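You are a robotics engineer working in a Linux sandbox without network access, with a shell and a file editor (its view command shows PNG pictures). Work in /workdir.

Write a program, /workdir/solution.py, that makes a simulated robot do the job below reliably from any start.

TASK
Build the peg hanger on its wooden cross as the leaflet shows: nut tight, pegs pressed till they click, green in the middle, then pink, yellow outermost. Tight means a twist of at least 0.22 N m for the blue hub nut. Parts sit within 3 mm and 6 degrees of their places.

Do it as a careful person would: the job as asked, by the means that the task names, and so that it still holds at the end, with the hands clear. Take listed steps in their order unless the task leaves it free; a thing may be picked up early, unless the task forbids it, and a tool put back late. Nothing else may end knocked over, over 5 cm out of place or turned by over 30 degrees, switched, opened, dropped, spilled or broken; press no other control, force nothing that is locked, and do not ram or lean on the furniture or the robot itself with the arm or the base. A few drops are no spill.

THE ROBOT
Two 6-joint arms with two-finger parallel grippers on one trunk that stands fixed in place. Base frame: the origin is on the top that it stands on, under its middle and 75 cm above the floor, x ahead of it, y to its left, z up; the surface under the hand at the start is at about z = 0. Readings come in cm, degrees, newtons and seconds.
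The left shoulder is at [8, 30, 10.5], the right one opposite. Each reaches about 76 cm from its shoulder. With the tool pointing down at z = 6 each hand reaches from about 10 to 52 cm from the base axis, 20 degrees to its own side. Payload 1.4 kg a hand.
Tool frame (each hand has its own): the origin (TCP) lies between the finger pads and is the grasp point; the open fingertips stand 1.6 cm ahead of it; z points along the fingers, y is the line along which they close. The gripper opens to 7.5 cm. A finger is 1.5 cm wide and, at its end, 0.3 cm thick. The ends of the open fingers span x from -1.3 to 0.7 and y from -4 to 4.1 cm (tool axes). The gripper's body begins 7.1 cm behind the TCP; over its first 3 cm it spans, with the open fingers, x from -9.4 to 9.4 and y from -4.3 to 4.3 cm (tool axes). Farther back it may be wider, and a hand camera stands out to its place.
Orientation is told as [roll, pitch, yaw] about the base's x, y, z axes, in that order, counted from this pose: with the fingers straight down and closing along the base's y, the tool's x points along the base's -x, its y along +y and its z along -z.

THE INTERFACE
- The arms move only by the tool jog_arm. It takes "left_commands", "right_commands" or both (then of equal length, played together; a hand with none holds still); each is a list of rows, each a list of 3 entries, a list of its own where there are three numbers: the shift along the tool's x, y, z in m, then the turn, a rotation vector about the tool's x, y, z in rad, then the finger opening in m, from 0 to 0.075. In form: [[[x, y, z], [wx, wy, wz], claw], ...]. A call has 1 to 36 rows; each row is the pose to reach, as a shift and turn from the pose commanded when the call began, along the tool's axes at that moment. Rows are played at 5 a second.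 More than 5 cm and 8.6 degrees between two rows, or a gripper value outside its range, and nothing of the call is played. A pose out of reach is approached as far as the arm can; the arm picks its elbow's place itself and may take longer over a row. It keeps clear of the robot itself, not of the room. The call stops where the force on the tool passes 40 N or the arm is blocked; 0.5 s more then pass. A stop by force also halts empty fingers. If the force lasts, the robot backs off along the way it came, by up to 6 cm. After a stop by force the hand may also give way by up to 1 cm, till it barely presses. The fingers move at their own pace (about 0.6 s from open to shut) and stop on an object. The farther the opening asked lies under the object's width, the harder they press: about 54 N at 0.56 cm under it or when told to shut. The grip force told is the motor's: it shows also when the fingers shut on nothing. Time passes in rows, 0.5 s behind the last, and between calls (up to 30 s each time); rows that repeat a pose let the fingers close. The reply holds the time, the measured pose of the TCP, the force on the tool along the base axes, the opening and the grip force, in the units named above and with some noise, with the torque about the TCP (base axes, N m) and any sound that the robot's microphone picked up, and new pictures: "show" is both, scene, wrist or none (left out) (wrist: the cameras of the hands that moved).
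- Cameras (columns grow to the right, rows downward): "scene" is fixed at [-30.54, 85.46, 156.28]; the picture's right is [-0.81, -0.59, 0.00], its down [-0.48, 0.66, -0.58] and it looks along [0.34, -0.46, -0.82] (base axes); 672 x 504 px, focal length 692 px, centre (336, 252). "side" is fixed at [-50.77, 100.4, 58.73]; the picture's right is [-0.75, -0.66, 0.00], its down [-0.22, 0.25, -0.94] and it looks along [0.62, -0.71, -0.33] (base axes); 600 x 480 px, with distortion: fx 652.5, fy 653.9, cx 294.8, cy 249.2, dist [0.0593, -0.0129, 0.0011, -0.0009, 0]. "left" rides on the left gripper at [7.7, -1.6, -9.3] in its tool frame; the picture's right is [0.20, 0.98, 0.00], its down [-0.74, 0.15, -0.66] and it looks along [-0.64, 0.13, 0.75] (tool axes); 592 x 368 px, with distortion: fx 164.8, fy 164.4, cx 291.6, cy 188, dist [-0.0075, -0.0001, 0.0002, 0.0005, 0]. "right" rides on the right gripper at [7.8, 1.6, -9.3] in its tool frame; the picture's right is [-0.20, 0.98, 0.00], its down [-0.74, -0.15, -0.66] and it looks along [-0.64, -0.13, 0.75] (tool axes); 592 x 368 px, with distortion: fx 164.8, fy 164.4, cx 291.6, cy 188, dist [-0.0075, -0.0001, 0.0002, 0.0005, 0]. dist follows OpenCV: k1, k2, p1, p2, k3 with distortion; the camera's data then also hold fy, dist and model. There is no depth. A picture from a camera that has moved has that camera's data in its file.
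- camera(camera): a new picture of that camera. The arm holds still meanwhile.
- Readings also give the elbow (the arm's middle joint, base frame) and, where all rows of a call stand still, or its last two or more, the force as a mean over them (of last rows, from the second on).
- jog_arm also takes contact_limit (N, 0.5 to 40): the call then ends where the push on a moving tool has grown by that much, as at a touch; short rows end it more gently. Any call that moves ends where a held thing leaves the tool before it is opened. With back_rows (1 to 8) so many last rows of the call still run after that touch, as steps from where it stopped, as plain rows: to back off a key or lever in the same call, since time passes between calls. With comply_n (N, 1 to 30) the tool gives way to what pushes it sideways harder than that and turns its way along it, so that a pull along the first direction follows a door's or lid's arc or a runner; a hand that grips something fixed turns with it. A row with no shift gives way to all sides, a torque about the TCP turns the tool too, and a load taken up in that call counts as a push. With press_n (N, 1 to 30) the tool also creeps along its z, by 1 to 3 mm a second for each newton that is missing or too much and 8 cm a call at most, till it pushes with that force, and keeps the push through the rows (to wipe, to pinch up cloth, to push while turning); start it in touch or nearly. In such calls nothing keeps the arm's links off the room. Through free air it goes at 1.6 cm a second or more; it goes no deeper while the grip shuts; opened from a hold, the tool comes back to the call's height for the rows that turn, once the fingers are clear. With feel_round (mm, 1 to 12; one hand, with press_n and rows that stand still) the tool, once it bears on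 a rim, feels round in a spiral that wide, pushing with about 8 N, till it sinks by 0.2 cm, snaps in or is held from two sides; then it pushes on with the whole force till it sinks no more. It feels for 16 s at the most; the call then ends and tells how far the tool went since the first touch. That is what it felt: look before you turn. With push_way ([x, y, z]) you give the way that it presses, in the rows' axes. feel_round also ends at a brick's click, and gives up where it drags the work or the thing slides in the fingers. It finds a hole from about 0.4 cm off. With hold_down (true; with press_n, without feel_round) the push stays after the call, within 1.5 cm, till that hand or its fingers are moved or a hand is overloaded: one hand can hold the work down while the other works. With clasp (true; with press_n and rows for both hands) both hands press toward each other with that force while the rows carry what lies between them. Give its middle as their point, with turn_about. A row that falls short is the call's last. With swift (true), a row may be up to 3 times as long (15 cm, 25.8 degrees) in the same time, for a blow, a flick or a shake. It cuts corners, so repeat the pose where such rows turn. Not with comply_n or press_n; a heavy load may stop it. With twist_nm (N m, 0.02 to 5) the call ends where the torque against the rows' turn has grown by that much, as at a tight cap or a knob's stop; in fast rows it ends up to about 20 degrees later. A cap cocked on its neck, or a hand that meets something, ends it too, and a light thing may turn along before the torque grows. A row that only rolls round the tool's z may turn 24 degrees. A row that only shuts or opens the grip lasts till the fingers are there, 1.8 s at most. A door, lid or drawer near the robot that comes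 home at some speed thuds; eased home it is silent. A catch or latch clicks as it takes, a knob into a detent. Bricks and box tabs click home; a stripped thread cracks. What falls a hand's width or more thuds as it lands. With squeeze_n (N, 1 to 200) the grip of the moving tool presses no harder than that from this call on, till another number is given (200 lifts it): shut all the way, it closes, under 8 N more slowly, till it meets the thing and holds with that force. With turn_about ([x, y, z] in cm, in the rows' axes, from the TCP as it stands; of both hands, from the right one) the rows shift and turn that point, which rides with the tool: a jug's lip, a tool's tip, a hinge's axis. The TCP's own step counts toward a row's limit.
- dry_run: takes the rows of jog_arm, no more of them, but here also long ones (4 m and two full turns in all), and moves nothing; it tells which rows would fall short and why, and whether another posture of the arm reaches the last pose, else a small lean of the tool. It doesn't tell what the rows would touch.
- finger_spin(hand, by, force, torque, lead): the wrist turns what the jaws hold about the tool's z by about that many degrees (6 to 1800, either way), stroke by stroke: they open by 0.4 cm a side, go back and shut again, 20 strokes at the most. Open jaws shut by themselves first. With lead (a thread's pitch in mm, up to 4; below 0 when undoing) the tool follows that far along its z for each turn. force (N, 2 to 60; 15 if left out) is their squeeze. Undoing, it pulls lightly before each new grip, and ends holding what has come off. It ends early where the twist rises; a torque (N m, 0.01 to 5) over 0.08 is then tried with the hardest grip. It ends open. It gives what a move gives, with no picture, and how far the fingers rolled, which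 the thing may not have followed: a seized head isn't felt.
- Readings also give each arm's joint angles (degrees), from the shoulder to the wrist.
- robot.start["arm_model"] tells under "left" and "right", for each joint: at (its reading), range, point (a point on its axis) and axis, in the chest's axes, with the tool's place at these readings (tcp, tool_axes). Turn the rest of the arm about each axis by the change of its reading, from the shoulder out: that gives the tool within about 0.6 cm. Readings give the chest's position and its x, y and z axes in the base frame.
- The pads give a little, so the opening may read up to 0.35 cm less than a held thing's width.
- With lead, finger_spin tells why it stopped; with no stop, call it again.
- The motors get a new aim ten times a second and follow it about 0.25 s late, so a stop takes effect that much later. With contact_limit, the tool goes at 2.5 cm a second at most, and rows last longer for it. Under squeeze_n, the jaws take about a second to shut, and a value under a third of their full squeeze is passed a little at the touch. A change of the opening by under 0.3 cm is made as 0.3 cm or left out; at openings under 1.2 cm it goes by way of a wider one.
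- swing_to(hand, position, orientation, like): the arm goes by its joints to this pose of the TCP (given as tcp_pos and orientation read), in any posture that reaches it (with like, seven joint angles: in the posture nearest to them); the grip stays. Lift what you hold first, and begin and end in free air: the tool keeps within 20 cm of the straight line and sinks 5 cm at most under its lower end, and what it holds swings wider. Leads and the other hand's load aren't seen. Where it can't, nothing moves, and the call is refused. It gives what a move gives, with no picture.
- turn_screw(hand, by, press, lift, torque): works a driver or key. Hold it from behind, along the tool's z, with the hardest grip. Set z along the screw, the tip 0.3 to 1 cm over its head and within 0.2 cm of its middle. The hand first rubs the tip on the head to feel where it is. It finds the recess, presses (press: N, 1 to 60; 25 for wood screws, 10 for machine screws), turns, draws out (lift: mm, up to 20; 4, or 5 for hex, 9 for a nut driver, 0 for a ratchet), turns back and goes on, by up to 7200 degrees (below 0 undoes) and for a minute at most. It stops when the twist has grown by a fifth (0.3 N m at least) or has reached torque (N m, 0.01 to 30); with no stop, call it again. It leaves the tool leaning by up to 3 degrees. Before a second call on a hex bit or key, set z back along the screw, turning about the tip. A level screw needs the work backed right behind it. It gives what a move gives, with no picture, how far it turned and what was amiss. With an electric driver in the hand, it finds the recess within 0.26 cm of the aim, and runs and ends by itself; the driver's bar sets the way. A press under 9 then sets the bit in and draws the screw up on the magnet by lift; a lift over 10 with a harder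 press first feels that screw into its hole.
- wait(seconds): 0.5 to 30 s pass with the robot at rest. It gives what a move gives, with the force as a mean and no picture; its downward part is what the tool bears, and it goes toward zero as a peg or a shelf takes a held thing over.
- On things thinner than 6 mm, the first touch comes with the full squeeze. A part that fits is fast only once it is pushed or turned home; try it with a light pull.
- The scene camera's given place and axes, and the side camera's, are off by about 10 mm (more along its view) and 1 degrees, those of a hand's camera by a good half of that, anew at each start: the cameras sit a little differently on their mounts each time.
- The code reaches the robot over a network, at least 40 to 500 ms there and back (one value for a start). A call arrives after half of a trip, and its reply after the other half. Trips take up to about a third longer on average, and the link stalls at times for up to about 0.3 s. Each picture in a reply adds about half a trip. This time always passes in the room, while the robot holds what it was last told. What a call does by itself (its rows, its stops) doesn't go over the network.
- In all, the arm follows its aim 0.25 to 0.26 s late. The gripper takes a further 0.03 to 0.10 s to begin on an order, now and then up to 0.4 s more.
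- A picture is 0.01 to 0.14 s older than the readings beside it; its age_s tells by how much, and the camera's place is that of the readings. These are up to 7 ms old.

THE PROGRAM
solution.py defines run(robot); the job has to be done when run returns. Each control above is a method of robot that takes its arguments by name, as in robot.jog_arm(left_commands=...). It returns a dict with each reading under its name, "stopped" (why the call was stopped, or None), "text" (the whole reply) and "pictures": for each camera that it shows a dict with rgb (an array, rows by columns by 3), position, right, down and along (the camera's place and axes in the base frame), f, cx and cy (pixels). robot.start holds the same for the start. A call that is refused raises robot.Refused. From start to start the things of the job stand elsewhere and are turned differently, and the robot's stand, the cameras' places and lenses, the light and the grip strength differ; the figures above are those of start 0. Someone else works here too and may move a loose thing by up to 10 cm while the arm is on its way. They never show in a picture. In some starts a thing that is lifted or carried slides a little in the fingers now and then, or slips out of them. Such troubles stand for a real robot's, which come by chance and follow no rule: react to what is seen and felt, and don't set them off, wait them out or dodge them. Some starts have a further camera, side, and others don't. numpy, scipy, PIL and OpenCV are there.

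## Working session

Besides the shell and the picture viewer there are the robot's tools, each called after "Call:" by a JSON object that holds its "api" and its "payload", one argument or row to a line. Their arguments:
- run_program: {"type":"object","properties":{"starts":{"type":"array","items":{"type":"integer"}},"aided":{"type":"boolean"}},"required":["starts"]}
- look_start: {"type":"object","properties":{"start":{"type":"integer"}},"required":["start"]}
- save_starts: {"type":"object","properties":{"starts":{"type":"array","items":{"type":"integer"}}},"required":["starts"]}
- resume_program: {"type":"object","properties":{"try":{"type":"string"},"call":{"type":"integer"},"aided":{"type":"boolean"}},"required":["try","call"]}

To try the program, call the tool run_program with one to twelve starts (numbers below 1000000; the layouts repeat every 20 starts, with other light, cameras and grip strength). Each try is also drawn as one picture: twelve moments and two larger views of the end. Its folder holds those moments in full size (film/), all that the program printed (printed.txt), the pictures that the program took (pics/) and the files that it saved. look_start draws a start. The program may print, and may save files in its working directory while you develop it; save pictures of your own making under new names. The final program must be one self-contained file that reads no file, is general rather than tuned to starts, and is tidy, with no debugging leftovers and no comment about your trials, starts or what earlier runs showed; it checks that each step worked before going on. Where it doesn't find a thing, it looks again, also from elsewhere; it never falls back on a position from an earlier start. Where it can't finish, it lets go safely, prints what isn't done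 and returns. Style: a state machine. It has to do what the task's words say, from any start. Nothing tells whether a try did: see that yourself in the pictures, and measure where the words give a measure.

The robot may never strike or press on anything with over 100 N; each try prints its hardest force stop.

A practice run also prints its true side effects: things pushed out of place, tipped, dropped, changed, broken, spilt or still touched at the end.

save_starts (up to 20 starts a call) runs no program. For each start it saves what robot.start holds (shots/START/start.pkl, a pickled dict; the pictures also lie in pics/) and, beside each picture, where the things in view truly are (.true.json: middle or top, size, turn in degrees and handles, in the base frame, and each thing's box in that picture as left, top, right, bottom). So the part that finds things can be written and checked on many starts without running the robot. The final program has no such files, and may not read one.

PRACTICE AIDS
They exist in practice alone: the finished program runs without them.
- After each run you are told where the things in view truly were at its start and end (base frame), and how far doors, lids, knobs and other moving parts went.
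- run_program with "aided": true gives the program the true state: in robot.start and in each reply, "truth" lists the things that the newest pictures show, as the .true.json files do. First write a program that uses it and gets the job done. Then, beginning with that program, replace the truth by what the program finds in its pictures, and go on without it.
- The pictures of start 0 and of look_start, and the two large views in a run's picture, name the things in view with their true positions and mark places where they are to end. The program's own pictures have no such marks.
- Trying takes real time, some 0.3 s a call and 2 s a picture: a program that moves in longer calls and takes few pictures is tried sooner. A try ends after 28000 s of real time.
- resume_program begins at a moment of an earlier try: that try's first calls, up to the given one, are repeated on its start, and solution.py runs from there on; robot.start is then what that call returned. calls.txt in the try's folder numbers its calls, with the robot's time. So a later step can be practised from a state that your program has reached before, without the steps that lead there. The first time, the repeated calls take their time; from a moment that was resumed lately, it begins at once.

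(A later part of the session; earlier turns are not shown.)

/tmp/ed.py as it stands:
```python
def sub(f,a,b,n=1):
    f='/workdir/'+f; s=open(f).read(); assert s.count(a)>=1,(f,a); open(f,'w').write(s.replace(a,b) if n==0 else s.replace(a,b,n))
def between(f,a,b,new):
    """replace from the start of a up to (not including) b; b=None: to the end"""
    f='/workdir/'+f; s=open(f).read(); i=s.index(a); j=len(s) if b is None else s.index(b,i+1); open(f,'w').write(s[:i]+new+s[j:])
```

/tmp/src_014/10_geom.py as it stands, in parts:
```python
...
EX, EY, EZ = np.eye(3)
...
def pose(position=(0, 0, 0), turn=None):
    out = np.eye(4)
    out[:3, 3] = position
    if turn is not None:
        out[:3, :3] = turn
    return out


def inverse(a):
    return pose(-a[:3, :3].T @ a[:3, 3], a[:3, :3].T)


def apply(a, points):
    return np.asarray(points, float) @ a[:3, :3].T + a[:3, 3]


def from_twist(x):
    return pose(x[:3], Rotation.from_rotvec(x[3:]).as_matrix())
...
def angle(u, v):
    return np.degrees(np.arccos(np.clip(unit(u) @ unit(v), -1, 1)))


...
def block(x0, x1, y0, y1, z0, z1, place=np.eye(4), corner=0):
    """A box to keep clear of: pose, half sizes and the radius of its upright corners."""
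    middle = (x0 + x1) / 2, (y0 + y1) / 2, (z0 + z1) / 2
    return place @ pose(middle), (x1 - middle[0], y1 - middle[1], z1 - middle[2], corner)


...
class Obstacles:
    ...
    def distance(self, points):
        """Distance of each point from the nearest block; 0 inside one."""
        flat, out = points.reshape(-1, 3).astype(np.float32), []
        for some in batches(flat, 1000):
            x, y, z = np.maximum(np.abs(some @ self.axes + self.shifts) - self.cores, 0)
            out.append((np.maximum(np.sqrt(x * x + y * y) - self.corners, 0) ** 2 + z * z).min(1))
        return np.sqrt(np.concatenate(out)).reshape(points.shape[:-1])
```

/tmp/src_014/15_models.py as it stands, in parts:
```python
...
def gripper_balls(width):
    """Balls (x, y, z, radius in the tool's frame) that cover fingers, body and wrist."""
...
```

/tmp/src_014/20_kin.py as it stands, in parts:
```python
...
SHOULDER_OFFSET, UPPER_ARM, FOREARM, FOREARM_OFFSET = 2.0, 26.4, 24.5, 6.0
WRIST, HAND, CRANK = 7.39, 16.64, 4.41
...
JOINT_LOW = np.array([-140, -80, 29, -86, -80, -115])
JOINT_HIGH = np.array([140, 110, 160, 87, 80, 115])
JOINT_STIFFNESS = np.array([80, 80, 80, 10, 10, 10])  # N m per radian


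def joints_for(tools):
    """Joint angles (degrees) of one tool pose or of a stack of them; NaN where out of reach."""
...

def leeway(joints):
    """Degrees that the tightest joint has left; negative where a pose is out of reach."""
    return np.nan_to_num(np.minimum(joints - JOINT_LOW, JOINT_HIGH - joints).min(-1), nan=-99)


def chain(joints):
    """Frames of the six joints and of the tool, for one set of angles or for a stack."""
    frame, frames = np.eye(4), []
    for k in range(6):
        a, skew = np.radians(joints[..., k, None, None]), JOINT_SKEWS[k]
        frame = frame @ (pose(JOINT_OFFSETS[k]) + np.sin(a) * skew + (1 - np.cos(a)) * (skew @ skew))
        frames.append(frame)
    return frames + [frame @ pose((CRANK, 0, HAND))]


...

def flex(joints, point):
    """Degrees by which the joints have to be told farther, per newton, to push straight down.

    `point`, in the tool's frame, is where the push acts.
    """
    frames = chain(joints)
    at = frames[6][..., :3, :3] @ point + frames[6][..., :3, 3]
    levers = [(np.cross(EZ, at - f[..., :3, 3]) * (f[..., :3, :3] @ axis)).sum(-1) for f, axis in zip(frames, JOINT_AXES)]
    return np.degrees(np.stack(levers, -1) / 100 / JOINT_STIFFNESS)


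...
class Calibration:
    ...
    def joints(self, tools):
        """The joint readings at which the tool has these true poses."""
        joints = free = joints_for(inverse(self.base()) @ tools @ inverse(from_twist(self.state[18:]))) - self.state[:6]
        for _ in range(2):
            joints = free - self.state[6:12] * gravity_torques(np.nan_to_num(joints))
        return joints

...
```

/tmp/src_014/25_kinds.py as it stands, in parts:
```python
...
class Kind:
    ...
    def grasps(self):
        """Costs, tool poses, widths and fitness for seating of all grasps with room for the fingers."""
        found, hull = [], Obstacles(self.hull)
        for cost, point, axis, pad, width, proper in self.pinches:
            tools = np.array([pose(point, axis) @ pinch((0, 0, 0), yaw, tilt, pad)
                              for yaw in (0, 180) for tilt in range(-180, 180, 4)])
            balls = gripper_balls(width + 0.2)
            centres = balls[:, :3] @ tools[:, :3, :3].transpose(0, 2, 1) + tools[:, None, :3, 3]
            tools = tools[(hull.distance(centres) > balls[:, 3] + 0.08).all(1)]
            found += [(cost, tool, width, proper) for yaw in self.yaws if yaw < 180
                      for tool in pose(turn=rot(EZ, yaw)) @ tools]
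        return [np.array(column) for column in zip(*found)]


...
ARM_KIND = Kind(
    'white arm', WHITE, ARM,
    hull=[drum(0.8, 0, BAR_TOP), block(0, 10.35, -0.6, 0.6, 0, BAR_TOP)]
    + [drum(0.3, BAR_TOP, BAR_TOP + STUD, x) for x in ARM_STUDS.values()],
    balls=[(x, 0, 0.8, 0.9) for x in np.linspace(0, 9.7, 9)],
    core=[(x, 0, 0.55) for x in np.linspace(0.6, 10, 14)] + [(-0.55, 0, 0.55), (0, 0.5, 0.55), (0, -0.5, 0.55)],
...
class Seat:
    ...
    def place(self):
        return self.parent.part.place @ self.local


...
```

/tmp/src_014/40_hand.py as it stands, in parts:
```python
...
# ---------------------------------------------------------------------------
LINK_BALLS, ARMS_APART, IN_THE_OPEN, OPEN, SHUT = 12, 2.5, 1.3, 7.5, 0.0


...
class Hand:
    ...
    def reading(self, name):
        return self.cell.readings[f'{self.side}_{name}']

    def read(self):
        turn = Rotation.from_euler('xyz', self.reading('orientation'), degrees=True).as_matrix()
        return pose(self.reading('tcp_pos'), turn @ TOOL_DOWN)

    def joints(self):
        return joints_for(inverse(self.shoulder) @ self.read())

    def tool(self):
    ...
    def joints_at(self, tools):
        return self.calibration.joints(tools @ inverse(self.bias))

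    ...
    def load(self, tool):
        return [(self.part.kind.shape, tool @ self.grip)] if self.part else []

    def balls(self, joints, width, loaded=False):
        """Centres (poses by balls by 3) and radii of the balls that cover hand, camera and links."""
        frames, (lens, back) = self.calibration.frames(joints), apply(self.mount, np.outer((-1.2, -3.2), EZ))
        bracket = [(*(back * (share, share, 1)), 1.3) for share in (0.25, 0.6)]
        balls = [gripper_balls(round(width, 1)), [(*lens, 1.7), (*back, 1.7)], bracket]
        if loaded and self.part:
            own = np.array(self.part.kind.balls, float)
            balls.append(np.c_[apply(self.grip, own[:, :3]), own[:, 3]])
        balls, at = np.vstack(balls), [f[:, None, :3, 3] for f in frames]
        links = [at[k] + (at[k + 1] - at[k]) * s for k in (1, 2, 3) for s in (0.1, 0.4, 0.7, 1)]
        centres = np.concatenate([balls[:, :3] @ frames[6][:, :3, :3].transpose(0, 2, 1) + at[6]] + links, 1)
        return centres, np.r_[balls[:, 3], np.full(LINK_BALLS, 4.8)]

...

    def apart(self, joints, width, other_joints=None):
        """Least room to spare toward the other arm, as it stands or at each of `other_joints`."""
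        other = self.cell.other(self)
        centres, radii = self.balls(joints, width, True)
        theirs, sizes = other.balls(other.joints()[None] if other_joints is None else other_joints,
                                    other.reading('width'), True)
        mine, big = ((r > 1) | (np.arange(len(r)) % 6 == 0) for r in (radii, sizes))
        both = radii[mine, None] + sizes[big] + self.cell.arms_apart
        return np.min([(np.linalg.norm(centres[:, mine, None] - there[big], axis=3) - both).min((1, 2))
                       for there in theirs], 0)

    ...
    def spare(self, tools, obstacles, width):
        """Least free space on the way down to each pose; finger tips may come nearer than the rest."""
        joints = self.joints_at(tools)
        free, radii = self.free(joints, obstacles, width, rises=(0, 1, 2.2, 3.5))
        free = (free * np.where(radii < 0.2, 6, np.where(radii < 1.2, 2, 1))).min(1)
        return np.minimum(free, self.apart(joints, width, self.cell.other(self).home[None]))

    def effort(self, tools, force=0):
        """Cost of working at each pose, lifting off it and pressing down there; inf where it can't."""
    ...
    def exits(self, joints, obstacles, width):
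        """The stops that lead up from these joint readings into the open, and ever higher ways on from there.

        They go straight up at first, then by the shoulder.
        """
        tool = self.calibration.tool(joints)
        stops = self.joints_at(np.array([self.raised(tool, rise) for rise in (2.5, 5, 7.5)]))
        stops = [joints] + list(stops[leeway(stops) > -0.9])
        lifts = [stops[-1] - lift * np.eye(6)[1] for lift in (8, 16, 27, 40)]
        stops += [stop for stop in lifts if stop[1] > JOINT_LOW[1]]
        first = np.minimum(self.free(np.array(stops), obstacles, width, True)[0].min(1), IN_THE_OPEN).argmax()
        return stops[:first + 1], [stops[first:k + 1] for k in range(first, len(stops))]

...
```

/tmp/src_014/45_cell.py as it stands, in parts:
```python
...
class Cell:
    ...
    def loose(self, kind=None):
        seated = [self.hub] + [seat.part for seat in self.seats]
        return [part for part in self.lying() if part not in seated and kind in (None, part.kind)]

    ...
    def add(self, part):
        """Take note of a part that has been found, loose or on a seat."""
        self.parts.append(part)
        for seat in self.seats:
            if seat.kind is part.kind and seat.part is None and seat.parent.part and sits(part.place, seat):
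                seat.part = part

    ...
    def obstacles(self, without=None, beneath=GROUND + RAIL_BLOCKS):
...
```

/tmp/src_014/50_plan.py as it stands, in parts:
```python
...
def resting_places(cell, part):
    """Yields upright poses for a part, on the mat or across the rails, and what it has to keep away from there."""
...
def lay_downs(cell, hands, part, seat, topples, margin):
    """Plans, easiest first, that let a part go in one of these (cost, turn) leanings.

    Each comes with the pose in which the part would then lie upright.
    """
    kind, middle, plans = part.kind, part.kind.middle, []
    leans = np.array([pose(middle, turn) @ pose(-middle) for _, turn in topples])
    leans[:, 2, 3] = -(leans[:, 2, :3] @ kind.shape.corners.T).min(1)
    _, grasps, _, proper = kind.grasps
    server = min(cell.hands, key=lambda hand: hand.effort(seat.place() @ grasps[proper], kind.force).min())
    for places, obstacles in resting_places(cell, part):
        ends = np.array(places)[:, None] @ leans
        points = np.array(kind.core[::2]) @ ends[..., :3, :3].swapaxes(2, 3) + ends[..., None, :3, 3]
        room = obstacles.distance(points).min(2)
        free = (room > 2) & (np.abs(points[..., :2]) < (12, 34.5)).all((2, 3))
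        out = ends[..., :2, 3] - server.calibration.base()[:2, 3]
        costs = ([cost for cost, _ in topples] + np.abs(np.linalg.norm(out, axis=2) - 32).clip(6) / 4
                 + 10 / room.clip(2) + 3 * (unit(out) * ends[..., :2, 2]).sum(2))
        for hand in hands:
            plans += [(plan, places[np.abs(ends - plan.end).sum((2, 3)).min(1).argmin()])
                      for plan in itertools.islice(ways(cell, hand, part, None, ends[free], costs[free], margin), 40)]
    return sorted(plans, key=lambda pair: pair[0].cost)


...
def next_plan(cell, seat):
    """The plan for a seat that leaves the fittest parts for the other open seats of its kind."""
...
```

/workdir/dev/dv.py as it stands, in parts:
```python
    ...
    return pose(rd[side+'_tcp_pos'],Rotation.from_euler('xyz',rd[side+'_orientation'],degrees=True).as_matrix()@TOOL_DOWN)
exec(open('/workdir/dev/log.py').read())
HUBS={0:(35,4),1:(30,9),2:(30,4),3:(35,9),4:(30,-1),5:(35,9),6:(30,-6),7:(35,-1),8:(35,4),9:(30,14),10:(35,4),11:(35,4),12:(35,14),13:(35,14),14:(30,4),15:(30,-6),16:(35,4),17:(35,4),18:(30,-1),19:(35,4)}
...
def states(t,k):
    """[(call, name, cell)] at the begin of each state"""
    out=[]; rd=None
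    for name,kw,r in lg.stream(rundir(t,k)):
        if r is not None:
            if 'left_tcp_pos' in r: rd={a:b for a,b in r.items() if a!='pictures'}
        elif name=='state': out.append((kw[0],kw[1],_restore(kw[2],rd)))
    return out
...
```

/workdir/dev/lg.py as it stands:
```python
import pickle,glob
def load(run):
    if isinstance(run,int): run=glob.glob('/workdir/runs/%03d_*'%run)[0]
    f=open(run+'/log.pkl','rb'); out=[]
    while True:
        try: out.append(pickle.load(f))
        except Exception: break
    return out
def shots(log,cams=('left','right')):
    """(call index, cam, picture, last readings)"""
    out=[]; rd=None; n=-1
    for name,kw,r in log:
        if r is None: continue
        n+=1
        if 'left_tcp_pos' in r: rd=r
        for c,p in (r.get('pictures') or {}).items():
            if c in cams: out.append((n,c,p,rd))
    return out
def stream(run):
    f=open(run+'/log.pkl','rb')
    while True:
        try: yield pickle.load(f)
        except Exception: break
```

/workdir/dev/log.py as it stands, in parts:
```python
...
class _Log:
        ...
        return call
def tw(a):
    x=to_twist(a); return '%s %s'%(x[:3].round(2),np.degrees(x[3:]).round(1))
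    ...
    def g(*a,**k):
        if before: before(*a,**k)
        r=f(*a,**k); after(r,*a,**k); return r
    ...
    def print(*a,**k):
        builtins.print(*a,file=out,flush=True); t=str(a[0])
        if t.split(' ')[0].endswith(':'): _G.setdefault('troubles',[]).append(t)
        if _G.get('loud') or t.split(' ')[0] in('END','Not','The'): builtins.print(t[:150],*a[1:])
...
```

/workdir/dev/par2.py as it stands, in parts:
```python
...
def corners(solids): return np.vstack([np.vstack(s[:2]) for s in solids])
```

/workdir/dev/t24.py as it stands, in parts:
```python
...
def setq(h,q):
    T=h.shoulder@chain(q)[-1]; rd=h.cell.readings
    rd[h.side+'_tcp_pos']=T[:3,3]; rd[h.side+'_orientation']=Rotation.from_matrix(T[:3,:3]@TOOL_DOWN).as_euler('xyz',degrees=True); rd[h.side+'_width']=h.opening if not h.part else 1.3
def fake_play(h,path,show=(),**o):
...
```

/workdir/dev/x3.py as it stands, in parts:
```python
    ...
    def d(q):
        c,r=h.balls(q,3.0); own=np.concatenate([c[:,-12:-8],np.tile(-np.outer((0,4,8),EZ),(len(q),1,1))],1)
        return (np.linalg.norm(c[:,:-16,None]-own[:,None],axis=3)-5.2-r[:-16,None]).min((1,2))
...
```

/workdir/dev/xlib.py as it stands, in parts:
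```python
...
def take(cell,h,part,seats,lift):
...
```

Call:
{"api": "run_program", "payload": {
  "starts": [4],
  "aided": true
}}

```text
start 4: the program ran to its end; ended at 388 s after 839 calls; force stops 0; side effects: none; picture: runs/017_start4/film.png
truly, at the start (base frame, cm): white hanger arm middle [33.2, 17.0, 2.7], turned 0.0 degrees; white hanger arm middle [14.5, 31.1, 0.7], turned 92.0 degrees; white hanger arm middle [33.2, 26.0, 2.7], turned 0.0 degrees; white hanger arm middle [33.0, 34.5, 1.8], turned 12.0 degrees; blue hub nut middle [20.1, 17.3, 2.3], turned 55.0 degrees; green hanger peg middle [36.5, -26.0, 4.5], turned -90.0 degrees; pink hanger peg middle [22.5, -20.0, 4.5], turned -90.0 degrees; pink hanger peg middle [22.5, -32.0, 4.5], turned -90.0 degrees; pink hanger peg middle [29.5, -26.0, 4.5], turned -90.0 degrees; pink hanger peg middle [36.5, -32.0, 4.5], turned -90.0 degrees; yellow hanger peg middle [22.5, -26.0, 4.5], turned -90.0 degrees; yellow hanger peg middle [29.5, -20.0, 4.5], turned -90.0 degrees; yellow hanger peg middle [29.5, -32.0, 4.5], turned -90.0 degrees; yellow hanger peg middle [36.5, -20.0, 4.5], turned -90.0 degrees; pale blue wash basin middle [53.0, -53.7, 5.0], turned -90.0 degrees; small orange t-shirt middle [52.9, -54.6, 3.6], its own corners (two of the hem, then the upper outer ends) [[61.5, -53.2, 0.6], [53.7, -55.0, 0.5], [48.1, -44.7, 0.5], [58.6, -62.0, 0.5]], the middle of its top edge [43.9, -51.8, 0.6], 21% lying open
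truly, at the end (base frame, cm): white hanger arm middle [33.2, 17.0, 2.7], turned 0.0 degrees; white hanger arm middle [14.5, 31.1, 0.7], turned 92.0 degrees; white hanger arm middle [33.2, 26.0, 2.7], turned 0.0 degrees; white hanger arm middle [33.0, 34.5, 1.8], turned 12.0 degrees; blue hub nut middle [20.1, 17.3, 2.3], turned 55.0 degrees; green hanger peg middle [36.5, -26.0, 4.5], turned -90.0 degrees; pink hanger peg middle [22.5, -20.0, 4.5], turned -90.0 degrees; pink hanger peg middle [22.5, -32.0, 4.5], turned -90.0 degrees; pink hanger peg middle [29.5, -26.0, 4.5], turned -90.0 degrees; pink hanger peg middle [36.5, -32.0, 4.5], turned -90.0 degrees; yellow hanger peg middle [22.5, -26.0, 4.5], turned -90.0 degrees; yellow hanger peg middle [29.5, -20.0, 4.5], turned -90.0 degrees; yellow hanger peg middle [29.5, -32.0, 4.5], turned -90.0 degrees; yellow hanger peg middle [36.5, -20.0, 4.5], turned -90.0 degrees; blue hanger hub middle [30.0, -1.0, 5.9], turned -90.0 degrees; peg hanger board middle [30.0, -1.0, 4.1], turned -90.0 degrees
END t=372 calls=39 cpu=99 rss=116 setbacks=0.0 {}
```

```bash
cd /workdir; cat > dev/t65.py <<'EOF'
exec(open('/workdir/dev/dv.py').read())
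import re,collections
cell=[s for s in states(14,64) if s[1]=='choose'][0][2]
out,sl,sr=pickle.load(open('runs/017_start4/guard.pkl','rb'))
for h,s in zip(cell.hands,(sl,sr)): h.calibration.state=np.zeros(24); h.calibration.origin=s
h,o=cell.hands; g=collections.defaultdict(list); none=0
def cls(r):
    n=len(r); c=np.where(r>3,'wrist',np.where(r>1.8,'body','finger')).astype('U8'); c[n-16:n-14]='cam'; c[n-14:n-12]='brack'; c[n-12:n-8]='upper'; c[n-8:n-4]='fore'; c[n-4:]='link'; return c
for p,q,t in out:
    m=re.search(r'\(row (\d+): (.*?);',t)
    if not m: none+=1; continue
    k=int(m[1])-1
    if 'other arm' not in m[2] or k<8: g[m[2]+str(k<8),''].append(0); continue
    a,ra=h.balls(((p[k-1]+p[k])/2)[None],1.3); b,rb=o.balls(q[None],1.3)
    D=np.linalg.norm(a[0][:,None]-b[0],axis=2)-ra[:,None]-rb; i,j=np.unravel_index(D.argmin(),D.shape)
    g[tuple(sorted((str(cls(ra)[i]),str(cls(rb)[j]))))].append(D.min())
print(none)
for k in sorted(g): print(k,len(g[k]),np.percentile(g[k],[0,25,50,75,100]))
EOF
python dev/t65.py
```

```text
105
('body', 'body') 95 [-3.3  -2.46 -1.12  0.46  2.82]
('body', 'brack') 3 [-2.41 -2.22 -2.04 -1.15 -0.26]
('body', 'cam') 17 [-2.81 -2.14 -0.77  1.6   3.3 ]
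('body', 'finger') 54 [-2.49 -1.82 -1.29 -0.09  2.09]
('body', 'fore') 140 [-3.46 -0.95 -0.02  0.85  4.62]
('body', 'link') 259 [-2.57 -1.03 -0.29  0.66  4.09]
('body', 'wrist') 7 [-3.41 -2.73 -2.06 -0.64  1.66]
('brack', 'brack') 1 [-0.19 -0.19 -0.19 -0.19 -0.19]
('brack', 'finger') 4 [-1.36 -1.3  -1.26 -0.64  1.13]
('brack', 'wrist') 1 [-2.33 -2.33 -2.33 -2.33 -2.33]
('cam', 'cam') 2 [-2.7  -1.77 -0.84  0.08  1.01]
('cam', 'finger') 13 [-2.25 -1.68 -1.32 -0.15  2.04]
('cam', 'link') 31 [-3.3  -1.8  -1.2   0.13  4.21]
('cam', 'upper') 1 [2.18 2.18 2.18 2.18 2.18]
('cam', 'wrist') 13 [-4.47 -3.61 -2.36 -1.92  0.05]
('finger', 'fore') 3 [-0.11  0.12  0.35  0.69  1.03]
('finger', 'link') 21 [-1.69 -1.04 -0.63  0.13  0.91]
('finger', 'wrist') 11 [-2.91 -2.38 -1.71 -1.48 -0.93]
('fore', 'link') 9 [2.33 2.38 2.76 2.93 3.75]
('joint 6 at its end (1 is at the shoulder)False', '') 1 [0. 0. 0. 0. 0.]
('link', 'link') 9 [3.08 3.17 3.81 4.4  4.48]
```

```bash
cd /workdir; cat > dev/t66.py <<'EOF'
exec(open('/workdir/dev/dv.py').read())
import re
out,sl,sr=pickle.load(open('runs/017_start4/guard.pkl','rb')); A=[];Q=[];FA=[];FQ=[]
for p,q,t in out:
    m=re.search(r'\(row (\d+): (.*?);',t)
    if not m: FA.append(p[-1]); FQ.append(q); continue
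    k=int(m[1])-1
    if 'other arm' in m[2] and k>=8: A.append((p[k-1]+p[k])/2); Q.append(q)
n=len(A); fa=[sl@f for f in chain(np.array(A+FA))]; fb=[sr@f for f in chain(np.array(Q+FQ))]
init=[(2,(-6,0,8),4),(2,(-6,0,16),4),(2,(-6,0,24),4),(3,(0,0,4),4),(4,(0,0,0),4),(6,(-4.4,0,-11),4),(6,(-4.4,0,-7),3),(6,(8,0,-10),2),(6,(0,0,0),1.5),(2,(0,0,0),4),(3,(-3,0,0),3),(3,(3,0,0),3)]
fi=[i[0] for i in init]; x0=np.array([(*i[1],i[2]) for i in init],float)
def dist(x,sm=0):
    x=x.reshape(-1,4); y=x[:,:3]
    a=np.stack([fa[f][:,:3,:3]@p+fa[f][:,:3,3] for f,p in zip(fi,y)],1); b=np.stack([fb[f][:,:3,:3]@p+fb[f][:,:3,3] for f,p in zip(fi,y)],1)
    D=(np.linalg.norm(a[:,:,None]-b[:,None],axis=3)-x[:,3,None]-x[:,3]).reshape(len(a),-1)
    m=D.min(1); return m-sm*np.log(np.exp(-(D-m[:,None])/sm).sum(1)) if sm else m
x=x0.ravel()
for sm in (1,0.4,0.1):
    x=optimize.least_squares(lambda x:np.r_[dist(x,sm)[:n],np.minimum(dist(x,sm)[n:],0),0.15*(x-x0.ravel())],x,loss='soft_l1',f_scale=0.5,max_nfev=60).x
print(np.c_[fi,x.reshape(-1,4)].round(1)); print(np.percentile(dist(x)[:n],[0,5,25,50,75,95,100]))
EOF
OMP_NUM_THREADS=1 timeout 500 python dev/t66.py
```

```text
[[  2.   -8.3   0.4   4.8   6.1]
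 [  2.   -6.2  -1.5  15.    2.5]
 [  2.   -5.6   1.7  22.8   6.8]
 [  3.    0.7  -0.2  10.3   3.7]
 [  4.   -5.8   0.2   0.3   3.7]
 [  6.    3.1  -1.6 -12.1   0.7]
 [  6.   -7.7  -0.4  -5.2   2. ]
 [  6.   11.9   1.1  -4.4   1.4]
 [  6.   -0.4   0.9   1.    1.3]
 [  2.    2.7  -0.2   6.5   5.5]
 [  3.   -1.   -2.1   0.5   3.3]
 [  3.    0.6   1.2   2.8   5.9]]
[-2.41 -0.82 -0.27  0.    0.34  1.23  4.91]
```

```bash
cd /workdir; cat dev/ed.py; python - <<'EOF'
exec(open('/workdir/dev/ed.py').read())
between('20_kin.py','def leeway(joints):','def chain(joints):','''def leeway(joints):
    """Degrees that the tightest joint has left; negative where a pose is out of reach.

    A wrist that comes over the shoulder's swing axis counts as one more limit.
    """
    upper, fore, wrist = np.moveaxis(np.radians(joints[..., 1:4]).cumsum(-1), -1, 0)
    out = (SHOULDER_OFFSET + UPPER_ARM * np.sin(upper) + FOREARM * np.sin(fore) - FOREARM_OFFSET * np.cos(fore)
           + WRIST * np.sin(wrist))
    left = np.minimum(joints - JOINT_LOW, JOINT_HIGH - joints).min(-1)
    return np.nan_to_num(np.minimum(left, 2 * (out - 5)), nan=-99)


''')
sub('20_kin.py','''def flex(joints, point):''','''def from_itself(joints, points):
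    """Distance of points in the tool's frame from the arm's own foot, shoulder and upper arm."""
    _, shoulder, *_, tool = chain(joints)
    points = apply(tool, points)
    off, way = points - shoulder[:, None, :3, 3], shoulder[:, None, :3, 2]
    aside = off - way * (off * way).sum(2, keepdims=True).clip(0, UPPER_ARM)
    return np.min([FOOT.distance(points), np.linalg.norm(off, axis=2) - 5.0, np.linalg.norm(aside, axis=2) - 3.6], 0)


def flex(joints, point):''')
sub('20_kin.py','''# N m per radian
''','''# N m per radian
FOOT = Obstacles([block(-20, 4.2, -11, 11, -20, -4.3)])
''')
sub('10_geom.py','''def apply(a, points):
    return np.asarray(points, float) @ a[:3, :3].T + a[:3, 3]
''','''def apply(a, points):
    """Points as seen from the outer frame of one pose, or of each in a stack."""
    shift = a[:3, 3] if a.ndim == 2 else a[..., None, :3, 3]
    return np.asarray(points, float) @ a[..., :3, :3].swapaxes(-1, -2) + shift
''')
sub('25_kinds.py','''balls[:, :3] @ tools[:, :3, :3].transpose(0, 2, 1) + tools[:, None, :3, 3]''','''apply(tools, balls[:, :3])''')
sub('50_plan.py','''        points = np.array(kind.core[::2]) @ ends[..., :3, :3].swapaxes(2, 3) + ends[..., None, :3, 3]''','''        points = apply(ends, kind.core[::2])''')
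sub('40_hand.py','''        return joints_for(inverse(self.shoulder) @ self.read())
''','''        """Its joint readings. The tool's pose tells them more finely, but for a wrist over the shoulder."""
        sign = -1 if self.side == 'left' else 1
        told = (np.delete(self.reading('joint angles'), 2) - (0, 0, 0, 0, 90, 0)) * (sign, 1, 1, 1, -sign, sign)
        fine = joints_for(inverse(self.shoulder) @ self.read())
        return fine if np.abs(fine - told).max() < 3 else told
''')
between('40_hand.py','    def balls(self, joints, width, loaded=False):','    def apart(','''    def cover(self, width, loaded):
        """Balls (x, y, z, radius in the tool's frame) that cover the hand, its camera and, if asked, its load."""
        lens, back = apply(self.mount, np.outer((-1.2, -3.2), EZ))
        bracket = [(*(back * (share, share, 1)), 1.3) for share in (0.25, 0.6)]
        balls = [gripper_balls(round(width, 1)), [(*lens, 1.7), (*back, 1.7)], bracket]
        if loaded and self.part:
            own = np.array(self.part.kind.balls, float)
            balls.append(np.c_[apply(self.grip, own[:, :3]), own[:, 3]])
        return np.vstack(balls)

    def balls(self, joints, width, loaded=False):
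        """Centres (poses by balls by 3) and radii of the balls that cover hand and links."""
        frames, cover = self.calibration.frames(joints), self.cover(width, loaded)
        at = [frame[:, None, :3, 3] for frame in frames]
        links = [at[k] + (at[k + 1] - at[k]) * share for k in (1, 2, 3) for share in (0.1, 0.4, 0.7, 1)]
        centres = np.concatenate([apply(frames[6], cover[:, :3])] + links, 1)
        return centres, np.r_[cover[:, 3], np.full(LINK_BALLS, LINK_RADIUS)]

    def free(self, joints, obstacles, width, loaded=False, rises=(0,)):
        """Free space (cm) around each ball at each of these joint readings, and the balls' radii."""
        centres, radii = self.balls(joints, width, loaded)
        free = np.min([obstacles.distance(centres + rise * EZ) for rise in rises], 0)
        free[:, :-LINK_BALLS] = np.minimum(free[:, :-LINK_BALLS], from_itself(joints, self.cover(width, loaded)[:, :3]))
        return free - radii, radii

''')
sub('40_hand.py','''        both = radii[mine, None] + sizes[big] + self.cell.arms_apart
''','''        radii, sizes = (r + LINK_BERTH * (r == LINK_RADIUS) for r in (radii, sizes))
        both = radii[mine, None] + sizes[big] + self.cell.arms_apart
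''')
sub('40_hand.py','''LINK_BALLS, ARMS_APART, IN_THE_OPEN, OPEN, SHUT = 12, 2.5, 1.3, 7.5, 0.0
''','''OPEN, SHUT = 7.5, 0.0
LINK_BALLS, LINK_RADIUS = 12, 4.8
ARMS_APART, LINK_BERTH = 2.5, 1.0  # room between the arms, and what the robot wants on top of that around a link
IN_THE_OPEN = 1.3  # room all round from which a hand may move freely
''')
sub('40_hand.py','''if stop[1] > JOINT_LOW[1]]''','''if leeway(stop) > min(leeway(stops[-1]), 0) - 0.9]''')
EOF
grep -n "joint angles" dev/mock.py dev/t24.py | cut -c1-200; sed -n 1,200p dev/mock.py | cut -c1-200 | grep -n "def \|rd\[" | head -50
```

```text
def sub(f,a,b,n=1):
    f='/workdir/'+f; s=open(f).read(); assert s.count(a)>=1,(f,a); open(f,'w').write(s.replace(a,b) if n==0 else s.replace(a,b,n))
def between(f,a,b,new):
    """replace from the start of a up to (not including) b; b=None: to the end"""
    f='/workdir/'+f; s=open(f).read(); i=s.index(a); j=len(s) if b is None else s.index(b,i+1); open(f,'w').write(s[:i]+new+s[j:])
8:    def __init__(s,k):
27:    def truth(s):
29:    def pic(s,c):
36:    def reply(s,show=(),text='',stopped=None):
41:    def jog_arm(s,show='none',**kw):Traceback (most recent call last):
  File "<stdin>", line 2, in <module>
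  File "<string>", line 5, in between
FileNotFoundError: [Errno 2] No such file or directory: '/workdir/20_kin.py'
```

```bash
cd /workdir; cat > dev/ed.py <<'EOF'
import os
def _p(f): return '/workdir/'+f if os.path.exists('/workdir/'+f) else '/workdir/src/'+f
def sub(f,a,b,n=1):
    f=_p(f); s=open(f).read(); assert s.count(a)>=1,(f,a); open(f,'w').write(s.replace(a,b) if n==0 else s.replace(a,b,n))
def between(f,a,b,new):
    """replace from the start of a up to (not including) b; b=None: to the end"""
    f=_p(f); s=open(f).read(); i=s.index(a); j=len(s) if b is None else s.index(b,i+1); open(f,'w').write(s[:i]+new+s[j:])
EOF
python - <<'EOF'
exec(open('/workdir/dev/ed.py').read())
between('20_kin.py','def leeway(joints):','def chain(joints):','''def leeway(joints):
    """Degrees that the tightest joint has left; negative where a pose is out of reach.

    A wrist that comes over the shoulder's swing axis counts as one more limit.
    """
    upper, fore, wrist = np.moveaxis(np.radians(joints[..., 1:4]).cumsum(-1), -1, 0)
    out = (SHOULDER_OFFSET + UPPER_ARM * np.sin(upper) + FOREARM * np.sin(fore) - FOREARM_OFFSET * np.cos(fore)
           + WRIST * np.sin(wrist))
    left = np.minimum(joints - JOINT_LOW, JOINT_HIGH - joints).min(-1)
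    return np.nan_to_num(np.minimum(left, 2 * (out - 5)), nan=-99)


''')
sub('20_kin.py','''def flex(joints, point):''','''def from_itself(joints, points):
    """Distance of points in the tool's frame from the arm's own foot, shoulder and upper arm."""
    _, shoulder, *_, tool = chain(joints)
    points = apply(tool, points)
    off, way = points - shoulder[:, None, :3, 3], shoulder[:, None, :3, 2]
    aside = off - way * (off * way).sum(2, keepdims=True).clip(0, UPPER_ARM)
    return np.min([FOOT.distance(points), np.linalg.norm(off, axis=2) - 5.0, np.linalg.norm(aside, axis=2) - 3.6], 0)


def flex(joints, point):''')
sub('20_kin.py','''# N m per radian
''','''# N m per radian
FOOT = Obstacles([block(-20, 4.2, -11, 11, -20, -4.3)])
''')
sub('10_geom.py','''def apply(a, points):
    return np.asarray(points, float) @ a[:3, :3].T + a[:3, 3]
''','''def apply(a, points):
    """Points as seen from the outer frame of one pose, or of each in a stack."""
    shift = a[:3, 3] if a.ndim == 2 else a[..., None, :3, 3]
    return np.asarray(points, float) @ a[..., :3, :3].swapaxes(-1, -2) + shift
''')
sub('25_kinds.py','''balls[:, :3] @ tools[:, :3, :3].transpose(0, 2, 1) + tools[:, None, :3, 3]''','''apply(tools, balls[:, :3])''')
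sub('50_plan.py','''        points = np.array(kind.core[::2]) @ ends[..., :3, :3].swapaxes(2, 3) + ends[..., None, :3, 3]''','''        points = apply(ends, kind.core[::2])''')
sub('40_hand.py','''        return joints_for(inverse(self.shoulder) @ self.read())
''','''        """Its joint readings. The tool's pose tells them more finely, but for a wrist over the shoulder."""
        sign = -1 if self.side == 'left' else 1
        told = (np.delete(self.reading('joint angles'), 2) - (0, 0, 0, 0, 90, 0)) * (sign, 1, 1, 1, -sign, sign)
        fine = joints_for(inverse(self.shoulder) @ self.read())
        return fine if np.abs(fine - told).max() < 3 else told
''')
between('40_hand.py','    def balls(self, joints, width, loaded=False):','    def apart(','''    def cover(self, width, loaded):
        """Balls (x, y, z, radius in the tool's frame) that cover the hand, its camera and, if asked, its load."""
        lens, back = apply(self.mount, np.outer((-1.2, -3.2), EZ))
        bracket = [(*(back * (share, share, 1)), 1.3) for share in (0.25, 0.6)]
        balls = [gripper_balls(round(width, 1)), [(*lens, 1.7), (*back, 1.7)], bracket]
        if loaded and self.part:
            own = np.array(self.part.kind.balls, float)
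            balls.append(np.c_[apply(self.grip, own[:, :3]), own[:, 3]])
        return np.vstack(balls)

    def balls(self, joints, width, loaded=False):
        """Centres (poses by balls by 3) and radii of the balls that cover hand and links."""
        frames, cover = self.calibration.frames(joints), self.cover(width, loaded)
        at = [frame[:, None, :3, 3] for frame in frames]
        links = [at[k] + (at[k + 1] - at[k]) * share for k in (1, 2, 3) for share in (0.1, 0.4, 0.7, 1)]
        centres = np.concatenate([apply(frames[6], cover[:, :3])] + links, 1)
        return centres, np.r_[cover[:, 3], np.full(LINK_BALLS, LINK_RADIUS)]

    def free(self, joints, obstacles, width, loaded=False, rises=(0,)):
        """Free space (cm) around each ball at each of these joint readings, and the balls' radii."""
        centres, radii = self.balls(joints, width, loaded)
        free = np.min([obstacles.distance(centres + rise * EZ) for rise in rises], 0)
        free[:, :-LINK_BALLS] = np.minimum(free[:, :-LINK_BALLS], from_itself(joints, self.cover(width, loaded)[:, :3]))
        return free - radii, radii

''')
sub('40_hand.py','''        both = radii[mine, None] + sizes[big] + self.cell.arms_apart
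''','''        radii, sizes = (r + LINK_BERTH * (r == LINK_RADIUS) for r in (radii, sizes))
        both = radii[mine, None] + sizes[big] + self.cell.arms_apart
''')
sub('40_hand.py','''LINK_BALLS, ARMS_APART, IN_THE_OPEN, OPEN, SHUT = 12, 2.5, 1.3, 7.5, 0.0
''','''OPEN, SHUT = 7.5, 0.0
LINK_BALLS, LINK_RADIUS = 12, 4.8
ARMS_APART, LINK_BERTH = 2.5, 1.0  # room between the arms, and what the robot wants on top of that around a link
IN_THE_OPEN = 1.3  # room all round from which a hand may move freely
''')
sub('40_hand.py','''if stop[1] > JOINT_LOW[1]]''','''if leeway(stop) > min(leeway(stops[-1]), 0) - 0.9]''')
EOF
sed -n 36,40p dev/mock.py | cut -c1-400
```

```text
    def reply(s,show=(),text='',stopped=None):
        r={k:v for k,v in s.start.items() if k not in('pictures','arm_model','truth')}; r.update(time=round(s.t,1),text=text,stopped=stopped,pictures={c:s.pic(c) for c in show},truth=s.truth(),heard=s.heard); s.heard=None
        for c in s.T:
            r[c+'_tcp_pos']=s.T[c][:3,3].round(2).tolist(); r[c+'_orientation']=Rotation.from_matrix(s.T[c][:3,:3]@TOOL_DOWN).as_euler('xyz',degrees=True).round(1).tolist(); r[c+'_width']=s.w[c]; r[c+'_gripper_force']=54*(s.held[c] is not None); r[c+'_torque']=[0,0,s.tq]
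        return r
```

```bash
cd /workdir; python - <<'EOF'
exec(open('/workdir/dev/ed.py').read())
sub('dev/log.py','def tw(a):','''def _told(q,side):
    k=-1 if side=='left' else 1
    return [k*q[0],q[1],0,q[2],q[3],90-k*q[4],k*q[5]]
def tw(a):''')
sub('dev/mock.py',"r[c+'_torque']=[0,0,s.tq]","r[c+'_torque']=[0,0,s.tq]; r[c+'_joint angles']=_told(joints_for(inverse(pose(r['chest position'],np.array(r['chest axes']).T)@pose((*s.start['arm_model'][c]['point'][0][:2],0)))@s.T[c]),c)")
sub('dev/t24.py',"rd[h.side+'_tcp_pos']=T[:3,3];","rd[h.side+'_tcp_pos']=T[:3,3]; rd[h.side+'_joint angles']=_told(q,h.side);")
EOF
cat > dev/t67.py <<'EOF'
exec(open('/workdir/dev/dv.py').read())
rows=pickle.load(open('/tmp/rows.pkl','rb')); S=states(14,64); cell=[s for s in S if s[1]=='choose'][-1][2]; h=cell.hands[0]
B,OK=pickle.load(open('/tmp/B.pkl','rb')); c=h.cover(3.0,False)
print('boundary',np.percentile((from_itself(B,c[:,:3])-c[:,3]).min(1),[0,5,25,50,75,95,100]))
for t,k,n,s,q,w,stop in rows:
    c=h.cover(w,False); d=(from_itself(q[None],c[:,:3])-c[:,3]).min()
    if (stop or d<0.6) and q[1]>-40 and (t,k)!=(14,64): print(t,k,n,stop,'%.1f'%d,end='; ')
print()
for hh in cell.hands:
    j=hh.joints_at(hh.overviews); c=hh.cover(7.5,False); print(len(j),np.percentile((from_itself(j,c[:,:3])-c[:,3]).min(1),[0,1,5]), np.abs(hh.joints()-joints_for(inverse(hh.shoulder)@hh.read())).max())
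h.shunned=[]; seat=next(s for s in cell.seats if s.part is None)
p=next_plan(cell,seat); take=p.part.place@p.grasp; q=h.joints_at(take[None]); c=h.cover(p.opening,False)
print(p.cost,p.hand.side,q,p.opening,(from_itself(q,c[:,:3])-c[:,3]).min(),tw(p.grasp),p.end[:3,3],angle(p.end[:3,2],EZ))
EOF
OMP_NUM_THREADS=1 python dev/t67.py
```

```text
boundary [-1.85 -1.24 -0.76 -0.4  -0.15  0.16  0.89]
13 44 99 True 0.2; 13 44 100 True 0.2; 13 44 101 True -0.3; 13 44 102 True -0.3; 13 44 110 False -0.3; 13 44 111 False -0.4; 13 44 112 False -0.6; 13 44 113 False -0.5; 13 44 114 False -0.4; 13 44 115 False 0.2; 12 24 96 False -0.0; 12 24 97 False -0.8; 12 24 98 False -0.5; 12 24 99 False -0.1; 12 24 100 False -0.0; 12 24 101 False 0.3; 12 24 102 False -0.5; 12 24 103 False 0.0; 
619 [0.62 1.41 3.28] 0.0
657 [1.37 2.22 4.1 ] 0.0Traceback (most recent call last):
  File "/workdir/dev/t67.py", line 12, in <module>
    p=next_plan(cell,seat); take=p.part.place@p.grasp; q=h.joints_at(take[None]); c=h.cover(p.opening,False)
  File "/workdir/src/50_plan.py", line 127, in next_plan
    raise Trouble(f'no {seat.kind.name} lies where a hand can take it')
Trouble: no white arm lies where a hand can take it
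```

```bash
cd /workdir; cat > dev/t68.py <<'EOF'
exec(open('/workdir/dev/dv.py').read())
S=states(14,64); cell=[s for s in S if s[1]=='choose'][-1][2]; part=cell.loose(ARM_KIND)[0]; print(tw(part.place))
costs,grasps,widths,proper=ARM_KIND.grasps; T=part.place@grasps
for h in cell.hands:
    h.shunned=[]; e=h.effort(T); ok=np.flatnonzero(np.isfinite(e))
    if not len(ok): continue
    q=h.joints_at(T[ok]); c=h.cover(2.3,False); d=(from_itself(q,c[:,:3])-c[:,3]).min(1); sp=h.spare(T[ok],cell.obstacles(),2.3)
    for k in np.argsort(-d)[:16]: print(h.side,'d %.1f sp %.1f e %.1f'%(d[k],sp[k],e[ok[k]]),q[k].round(0),grasps[ok[k]][:3,3].round(1),'lean %.0f'%angle(T[ok[k]][:3,2],-EZ),proper[ok[k]])
EOF
OMP_NUM_THREADS=1 python dev/t68.py
```

```text
[-14.33  27.37   0.84] [-68.6 -70.4  71.6]
left d -0.1 sp -1.0 e 1.4 [-56.  -1. 146.  63.  16.  27.] [ 1.5 -1.2  0.6] lean 31 False
left d -0.2 sp -0.2 e 1.0 [ 57. -15. 148.  61.  -8. -36.] [ 7.7 -1.4  0.6] lean 17 False
left d -0.2 sp -1.0 e 1.4 [-55.  -1. 147.  62.  16.  27.] [ 1.8 -1.   0.6] lean 31 False
left d -0.2 sp -0.5 e 1.3 [-54.  -6. 147.  62.  14.  29.] [ 1.6 -1.2  0.6] lean 27 False
left d -0.2 sp -1.9 e 1.6 [-59.   9. 143.  64.  18.  22.] [ 1.4 -1.   0.6] lean 39 False
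left d -0.2 sp -1.2 e 1.5 [-57.   4. 144.  63.  17.  24.] [ 1.5 -1.1  0.6] lean 35 False
left d -0.2 sp -1.9 e 1.6 [-58.   8. 144.  63.  18.  23.] [ 1.7 -0.9  0.6] lean 39 False
left d -0.2 sp -1.3 e 1.5 [-57.   3. 145.  63.  17.  25.] [ 1.8 -1.   0.6] lean 35 False
left d -0.2 sp -1.9 e 1.7 [-60.  13. 142.  65.  19.  20.] [ 1.3 -1.   0.6] lean 43 False
left d -0.3 sp -1.9 e 1.7 [-59.  13. 142.  64.  19.  20.] [ 1.6 -0.9  0.6] lean 43 False
left d -0.3 sp -0.4 e 1.3 [-54.  -6. 148.  62.  15.  30.] [ 1.9 -1.   0.6] lean 27 False
left d -0.4 sp -0.4 e 1.0 [ 56. -15. 148.  60.  -8. -37.] [ 7.5 -1.1  0.6] lean 17 False
left d -0.4 sp -1.9 e 1.8 [-61.  18. 140.  66.  19.  18.] [ 1.3 -0.9  0.6] lean 47 False
left d -0.4 sp -1.9 e 1.8 [-60.  18. 141.  65.  20.  18.] [ 1.6 -0.8  0.6] lean 47 False
left d -0.5 sp -0.5 e 1.1 [ 59. -10. 146.  61. -10. -34.] [ 7.8 -1.3  0.6] lean 21 False
left d -0.5 sp -2.0 e 2.0 [-62.  23. 138.  67.  20.  16.] [ 1.2 -0.8  0.6] lean 51 False
right d 24.9 sp -5.2 e 2.1 [ 81.  46.  81. -13.   9.  -3.] [ 5.2 -0.8  0.6] lean 59 False
right d 24.9 sp -5.5 e 2.1 [ 82.  49.  78. -11.   9.  -3.] [ 6.2 -0.5  0.6] lean 59 False
right d 24.9 sp -5.5 e 2.1 [ 82.  48.  78. -11.   9.  -3.] [ 6.  -0.8  0.6] lean 59 False
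right d 24.9 sp -3.4 e 1.9 [ 81.  40.  90. -11.   9.  -4.] [ 1.4 -0.6  0.6] lean 55 False
right d 24.9 sp -3.3 e 1.9 [ 81.  39.  90. -11.   9.  -4.] [ 1.3 -0.9  0.6] lean 55 False
right d 24.8 sp -2.6 e 2.1 [ 81.  39.  95. -19.  10.  -4.] [ 1.2 -0.8  0.6] lean 59 False
right d 24.8 sp -2.7 e 2.1 [ 81.  39.  95. -19.  10.  -4.] [ 1.4 -0.5  0.6] lean 59 False
right d 24.8 sp -5.6 e 1.9 [82. 48. 76. -4.  8. -4.] [ 5.3 -0.9  0.6] lean 55 False
right d 24.8 sp -5.7 e 2.0 [82. 50. 72. -3.  8. -4.] [ 6.2 -0.6  0.6] lean 55 False
right d 24.8 sp -5.7 e 2.0 [82. 50. 72. -3.  8. -4.] [ 6.1 -0.9  0.6] lean 55 False
right d 24.8 sp -4.0 e 1.8 [81. 41. 84. -3.  9. -5.] [ 1.5 -0.7  0.6] lean 51 False
right d 24.7 sp -3.9 e 1.8 [81. 41. 85. -2.  9. -5.] [ 1.3 -1.   0.6] lean 51 False
right d 24.6 sp -5.7 e 1.8 [82. 50. 68.  4.  8. -4.] [ 5.5 -0.7  0.6] lean 51 False
right d 24.6 sp -5.8 e 1.8 [82. 50. 69.  5.  8. -4.] [ 5.3 -1.   0.6] lean 51 False
right d 24.5 sp -4.5 e 1.7 [81. 43. 78.  6.  8. -5.] [ 1.5 -0.7  0.6] lean 47 False
right d 24.5 sp -4.5 e 1.7 [81. 43. 78.  6.  8. -5.] [ 1.4 -1.   0.6] lean 47 False
```

```bash
cd /workdir; cat > dev/t69.py <<'EOF'
exec(open('/workdir/dev/dv.py').read())
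S=states(14,64); cell=[s for s in S if s[1]=='choose'][-1][2]; part=cell.loose(ARM_KIND)[0]
old=from_itself
def from_itself(j,p): return old(j,p)+0.6
h=cell.hands[0]; h.shunned=[]; seat=next(s for s in cell.seats if s.part is None)
topples=[(c,t) for c,t in ARM_KIND.topples if t[2,2]>0.5]
for margin in (2.2,1.2):
  seen=set()
  for p,up in lay_downs(cell,[h],part,seat,topples,margin):
    key=tuple(p.grasp[:3].round(2).ravel())
    if key in seen: continue
    seen.add(key); take=p.part.place@p.grasp; q=h.joints_at(take[None]); c=h.cover(p.opening,False)
    if len(seen)<14: print(margin,'%.1f'%p.cost,q[0].round(0),'d %.1f sp %.1f'%((from_itself(q,c[:,:3])-c[:,3]).min(),h.spare(take[None],cell.obstacles(),p.opening)[0]),p.grasp[:3,3].round(1),'end',p.end[:3,3].round(0),'roll %.0f'%angle(p.end[:3,2],EZ),'eff %.1f'%h.effort((p.end@p.grasp)[None])[0])
EOF
OMP_NUM_THREADS=1 python dev/t69.py
```

```text
(no output)
```

```bash
cd /workdir; cat > dev/t70.py <<'EOF'
exec(open('/workdir/dev/dv.py').read())
S=states(14,64); cell=[s for s in S if s[1]=='choose'][-1][2]; part=cell.loose(ARM_KIND)[0]
old=from_itself
def from_itself(j,p): return old(j,p)+0.6
h=cell.hands[0]; h.shunned=[]; seat=next(s for s in cell.seats if s.part is None)
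costs,grasps,widths,proper=ARM_KIND.grasps; T=part.place@grasps; e=h.effort(T); ok=np.flatnonzero(np.isfinite(e))
q=h.joints_at(T[ok]); sp=h.spare(T[ok],cell.obstacles(),2.3); c=h.cover(2.3,False); D=from_itself(q,c[:,:3])-c[:,3]
topples=[(c,t) for c,t in ARM_KIND.topples if t[2,2]>0.5]; middle=ARM_KIND.middle
leans = np.array([pose(middle, turn) @ pose(-middle) for _, turn in topples]); leans[:, 2, 3] = -(leans[:, 2, :3] @ ARM_KIND.shape.corners.T).min(1)
for k in np.argsort(-sp)[:14]:
    best=[]
    for places,obst in resting_places(cell,part):
        ends=(np.array(places)[:,None]@leans); ee=h.effort(ends@grasps[ok[k]]); best.append(ee.min(0).round(1))
    fr,rad=h.free(q[k:k+1],cell.obstacles(),2.3,rises=(0,1,2.2,3.5))
    print('sp %.1f d %.1f'%(sp[k],D[k].min()),c[D[k].argmin()].round(1),q[k].round(0),grasps[ok[k]][:3,3].round(1),'lean %.0f'%angle(T[ok[k]][:3,2],-EZ),np.min(best,0))
EOF
OMP_NUM_THREADS=1 python dev/t70.py
```

```text
sp 0.4 d 0.4 [-5.4  3.4 -7.6  1.9] [ 57. -15. 148.  61.  -8. -36.] [ 7.7 -1.4  0.6] lean 17 [inf inf inf inf inf inf 2.2 2. ]
sp 0.2 d 0.2 [-5.4  3.4 -7.6  1.9] [ 56. -15. 148.  60.  -8. -37.] [ 7.5 -1.1  0.6] lean 17 [inf inf inf inf inf inf 2.2 2. ]
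sp 0.1 d 0.1 [-5.4  3.4 -7.6  1.9] [ 59. -10. 146.  61. -10. -34.] [ 7.8 -1.3  0.6] lean 21 [inf inf inf inf inf inf 2.2 2. ]
sp 0.0 d 0.0 [-0.7  3.4 -7.6  1.9] [ 54. -19. 149.  61.  -7. -39.] [ 7.6 -1.4  0.6] lean 13 [inf inf inf inf inf inf 2.1 1.9]
sp -0.0 d -0.0 [-5.4  3.4 -7.6  1.9] [ 57. -12. 148.  62. -10. -35.] [ 7.  -1.3  0.6] lean 21 [inf inf inf inf inf inf 2.2 2. ]
sp -0.0 d -0.0 [-0.7  3.4 -7.6  1.9] [ 54. -19. 150.  60.  -7. -40.] [ 7.4 -1.1  0.6] lean 13 [inf inf inf inf inf inf 2.1 1.9]
sp -0.1 d -0.1 [-0.7  3.4 -7.6  1.9] [ 55. -16. 149.  61.  -9. -38.] [ 6.9 -1.4  0.6] lean 17 [inf inf inf inf inf inf 2.2 2. ]
sp -0.1 d -0.1 [-5.4  3.4 -7.6  1.9] [ 58. -10. 147.  61. -10. -34.] [ 7.5 -1.1  0.6] lean 21 [inf inf inf inf inf inf 2.2 2. ]
sp -0.2 d -0.2 [-0.7  3.4 -7.6  1.9] [ 54. -17. 149.  61.  -9. -39.] [ 6.7 -1.1  0.6] lean 17 [inf inf inf inf inf inf 2.2 2. ]
sp -0.2 d -0.2 [-5.4  3.4 -7.6  1.9] [ 57. -12. 148.  61. -11. -36.] [ 6.7 -1.1  0.6] lean 21 [inf inf inf inf inf inf 2.2 2. ]
sp -0.3 d -0.3 [-5.4  3.4 -7.6  1.9] [ 61.  -2. 145.  62. -13. -30.] [ 7.2 -1.2  0.6] lean 29 [inf inf inf inf inf inf inf 2.1]
sp -0.4 d -0.4 [-5.4  3.4 -7.6  1.9] [ 59.  -7. 146.  62. -12. -32.] [ 7.1 -1.3  0.6] lean 25 [inf inf inf inf inf inf inf  2.]
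sp -0.4 d -0.4 [-0.7  3.4 -7.6  1.9] [ 51. -24. 150.  61.  -4. -43.] [ 7.5 -1.4  0.6] lean 9 [inf inf inf inf inf inf 2.1 1.9]
sp -0.4 d 0.3 [-0.7 -3.4 -7.6  1.9] [-54.  -6. 148.  62.  15.  30.] [ 1.9 -1.   0.6] lean 27 [inf inf inf inf inf inf inf 2.1]
```

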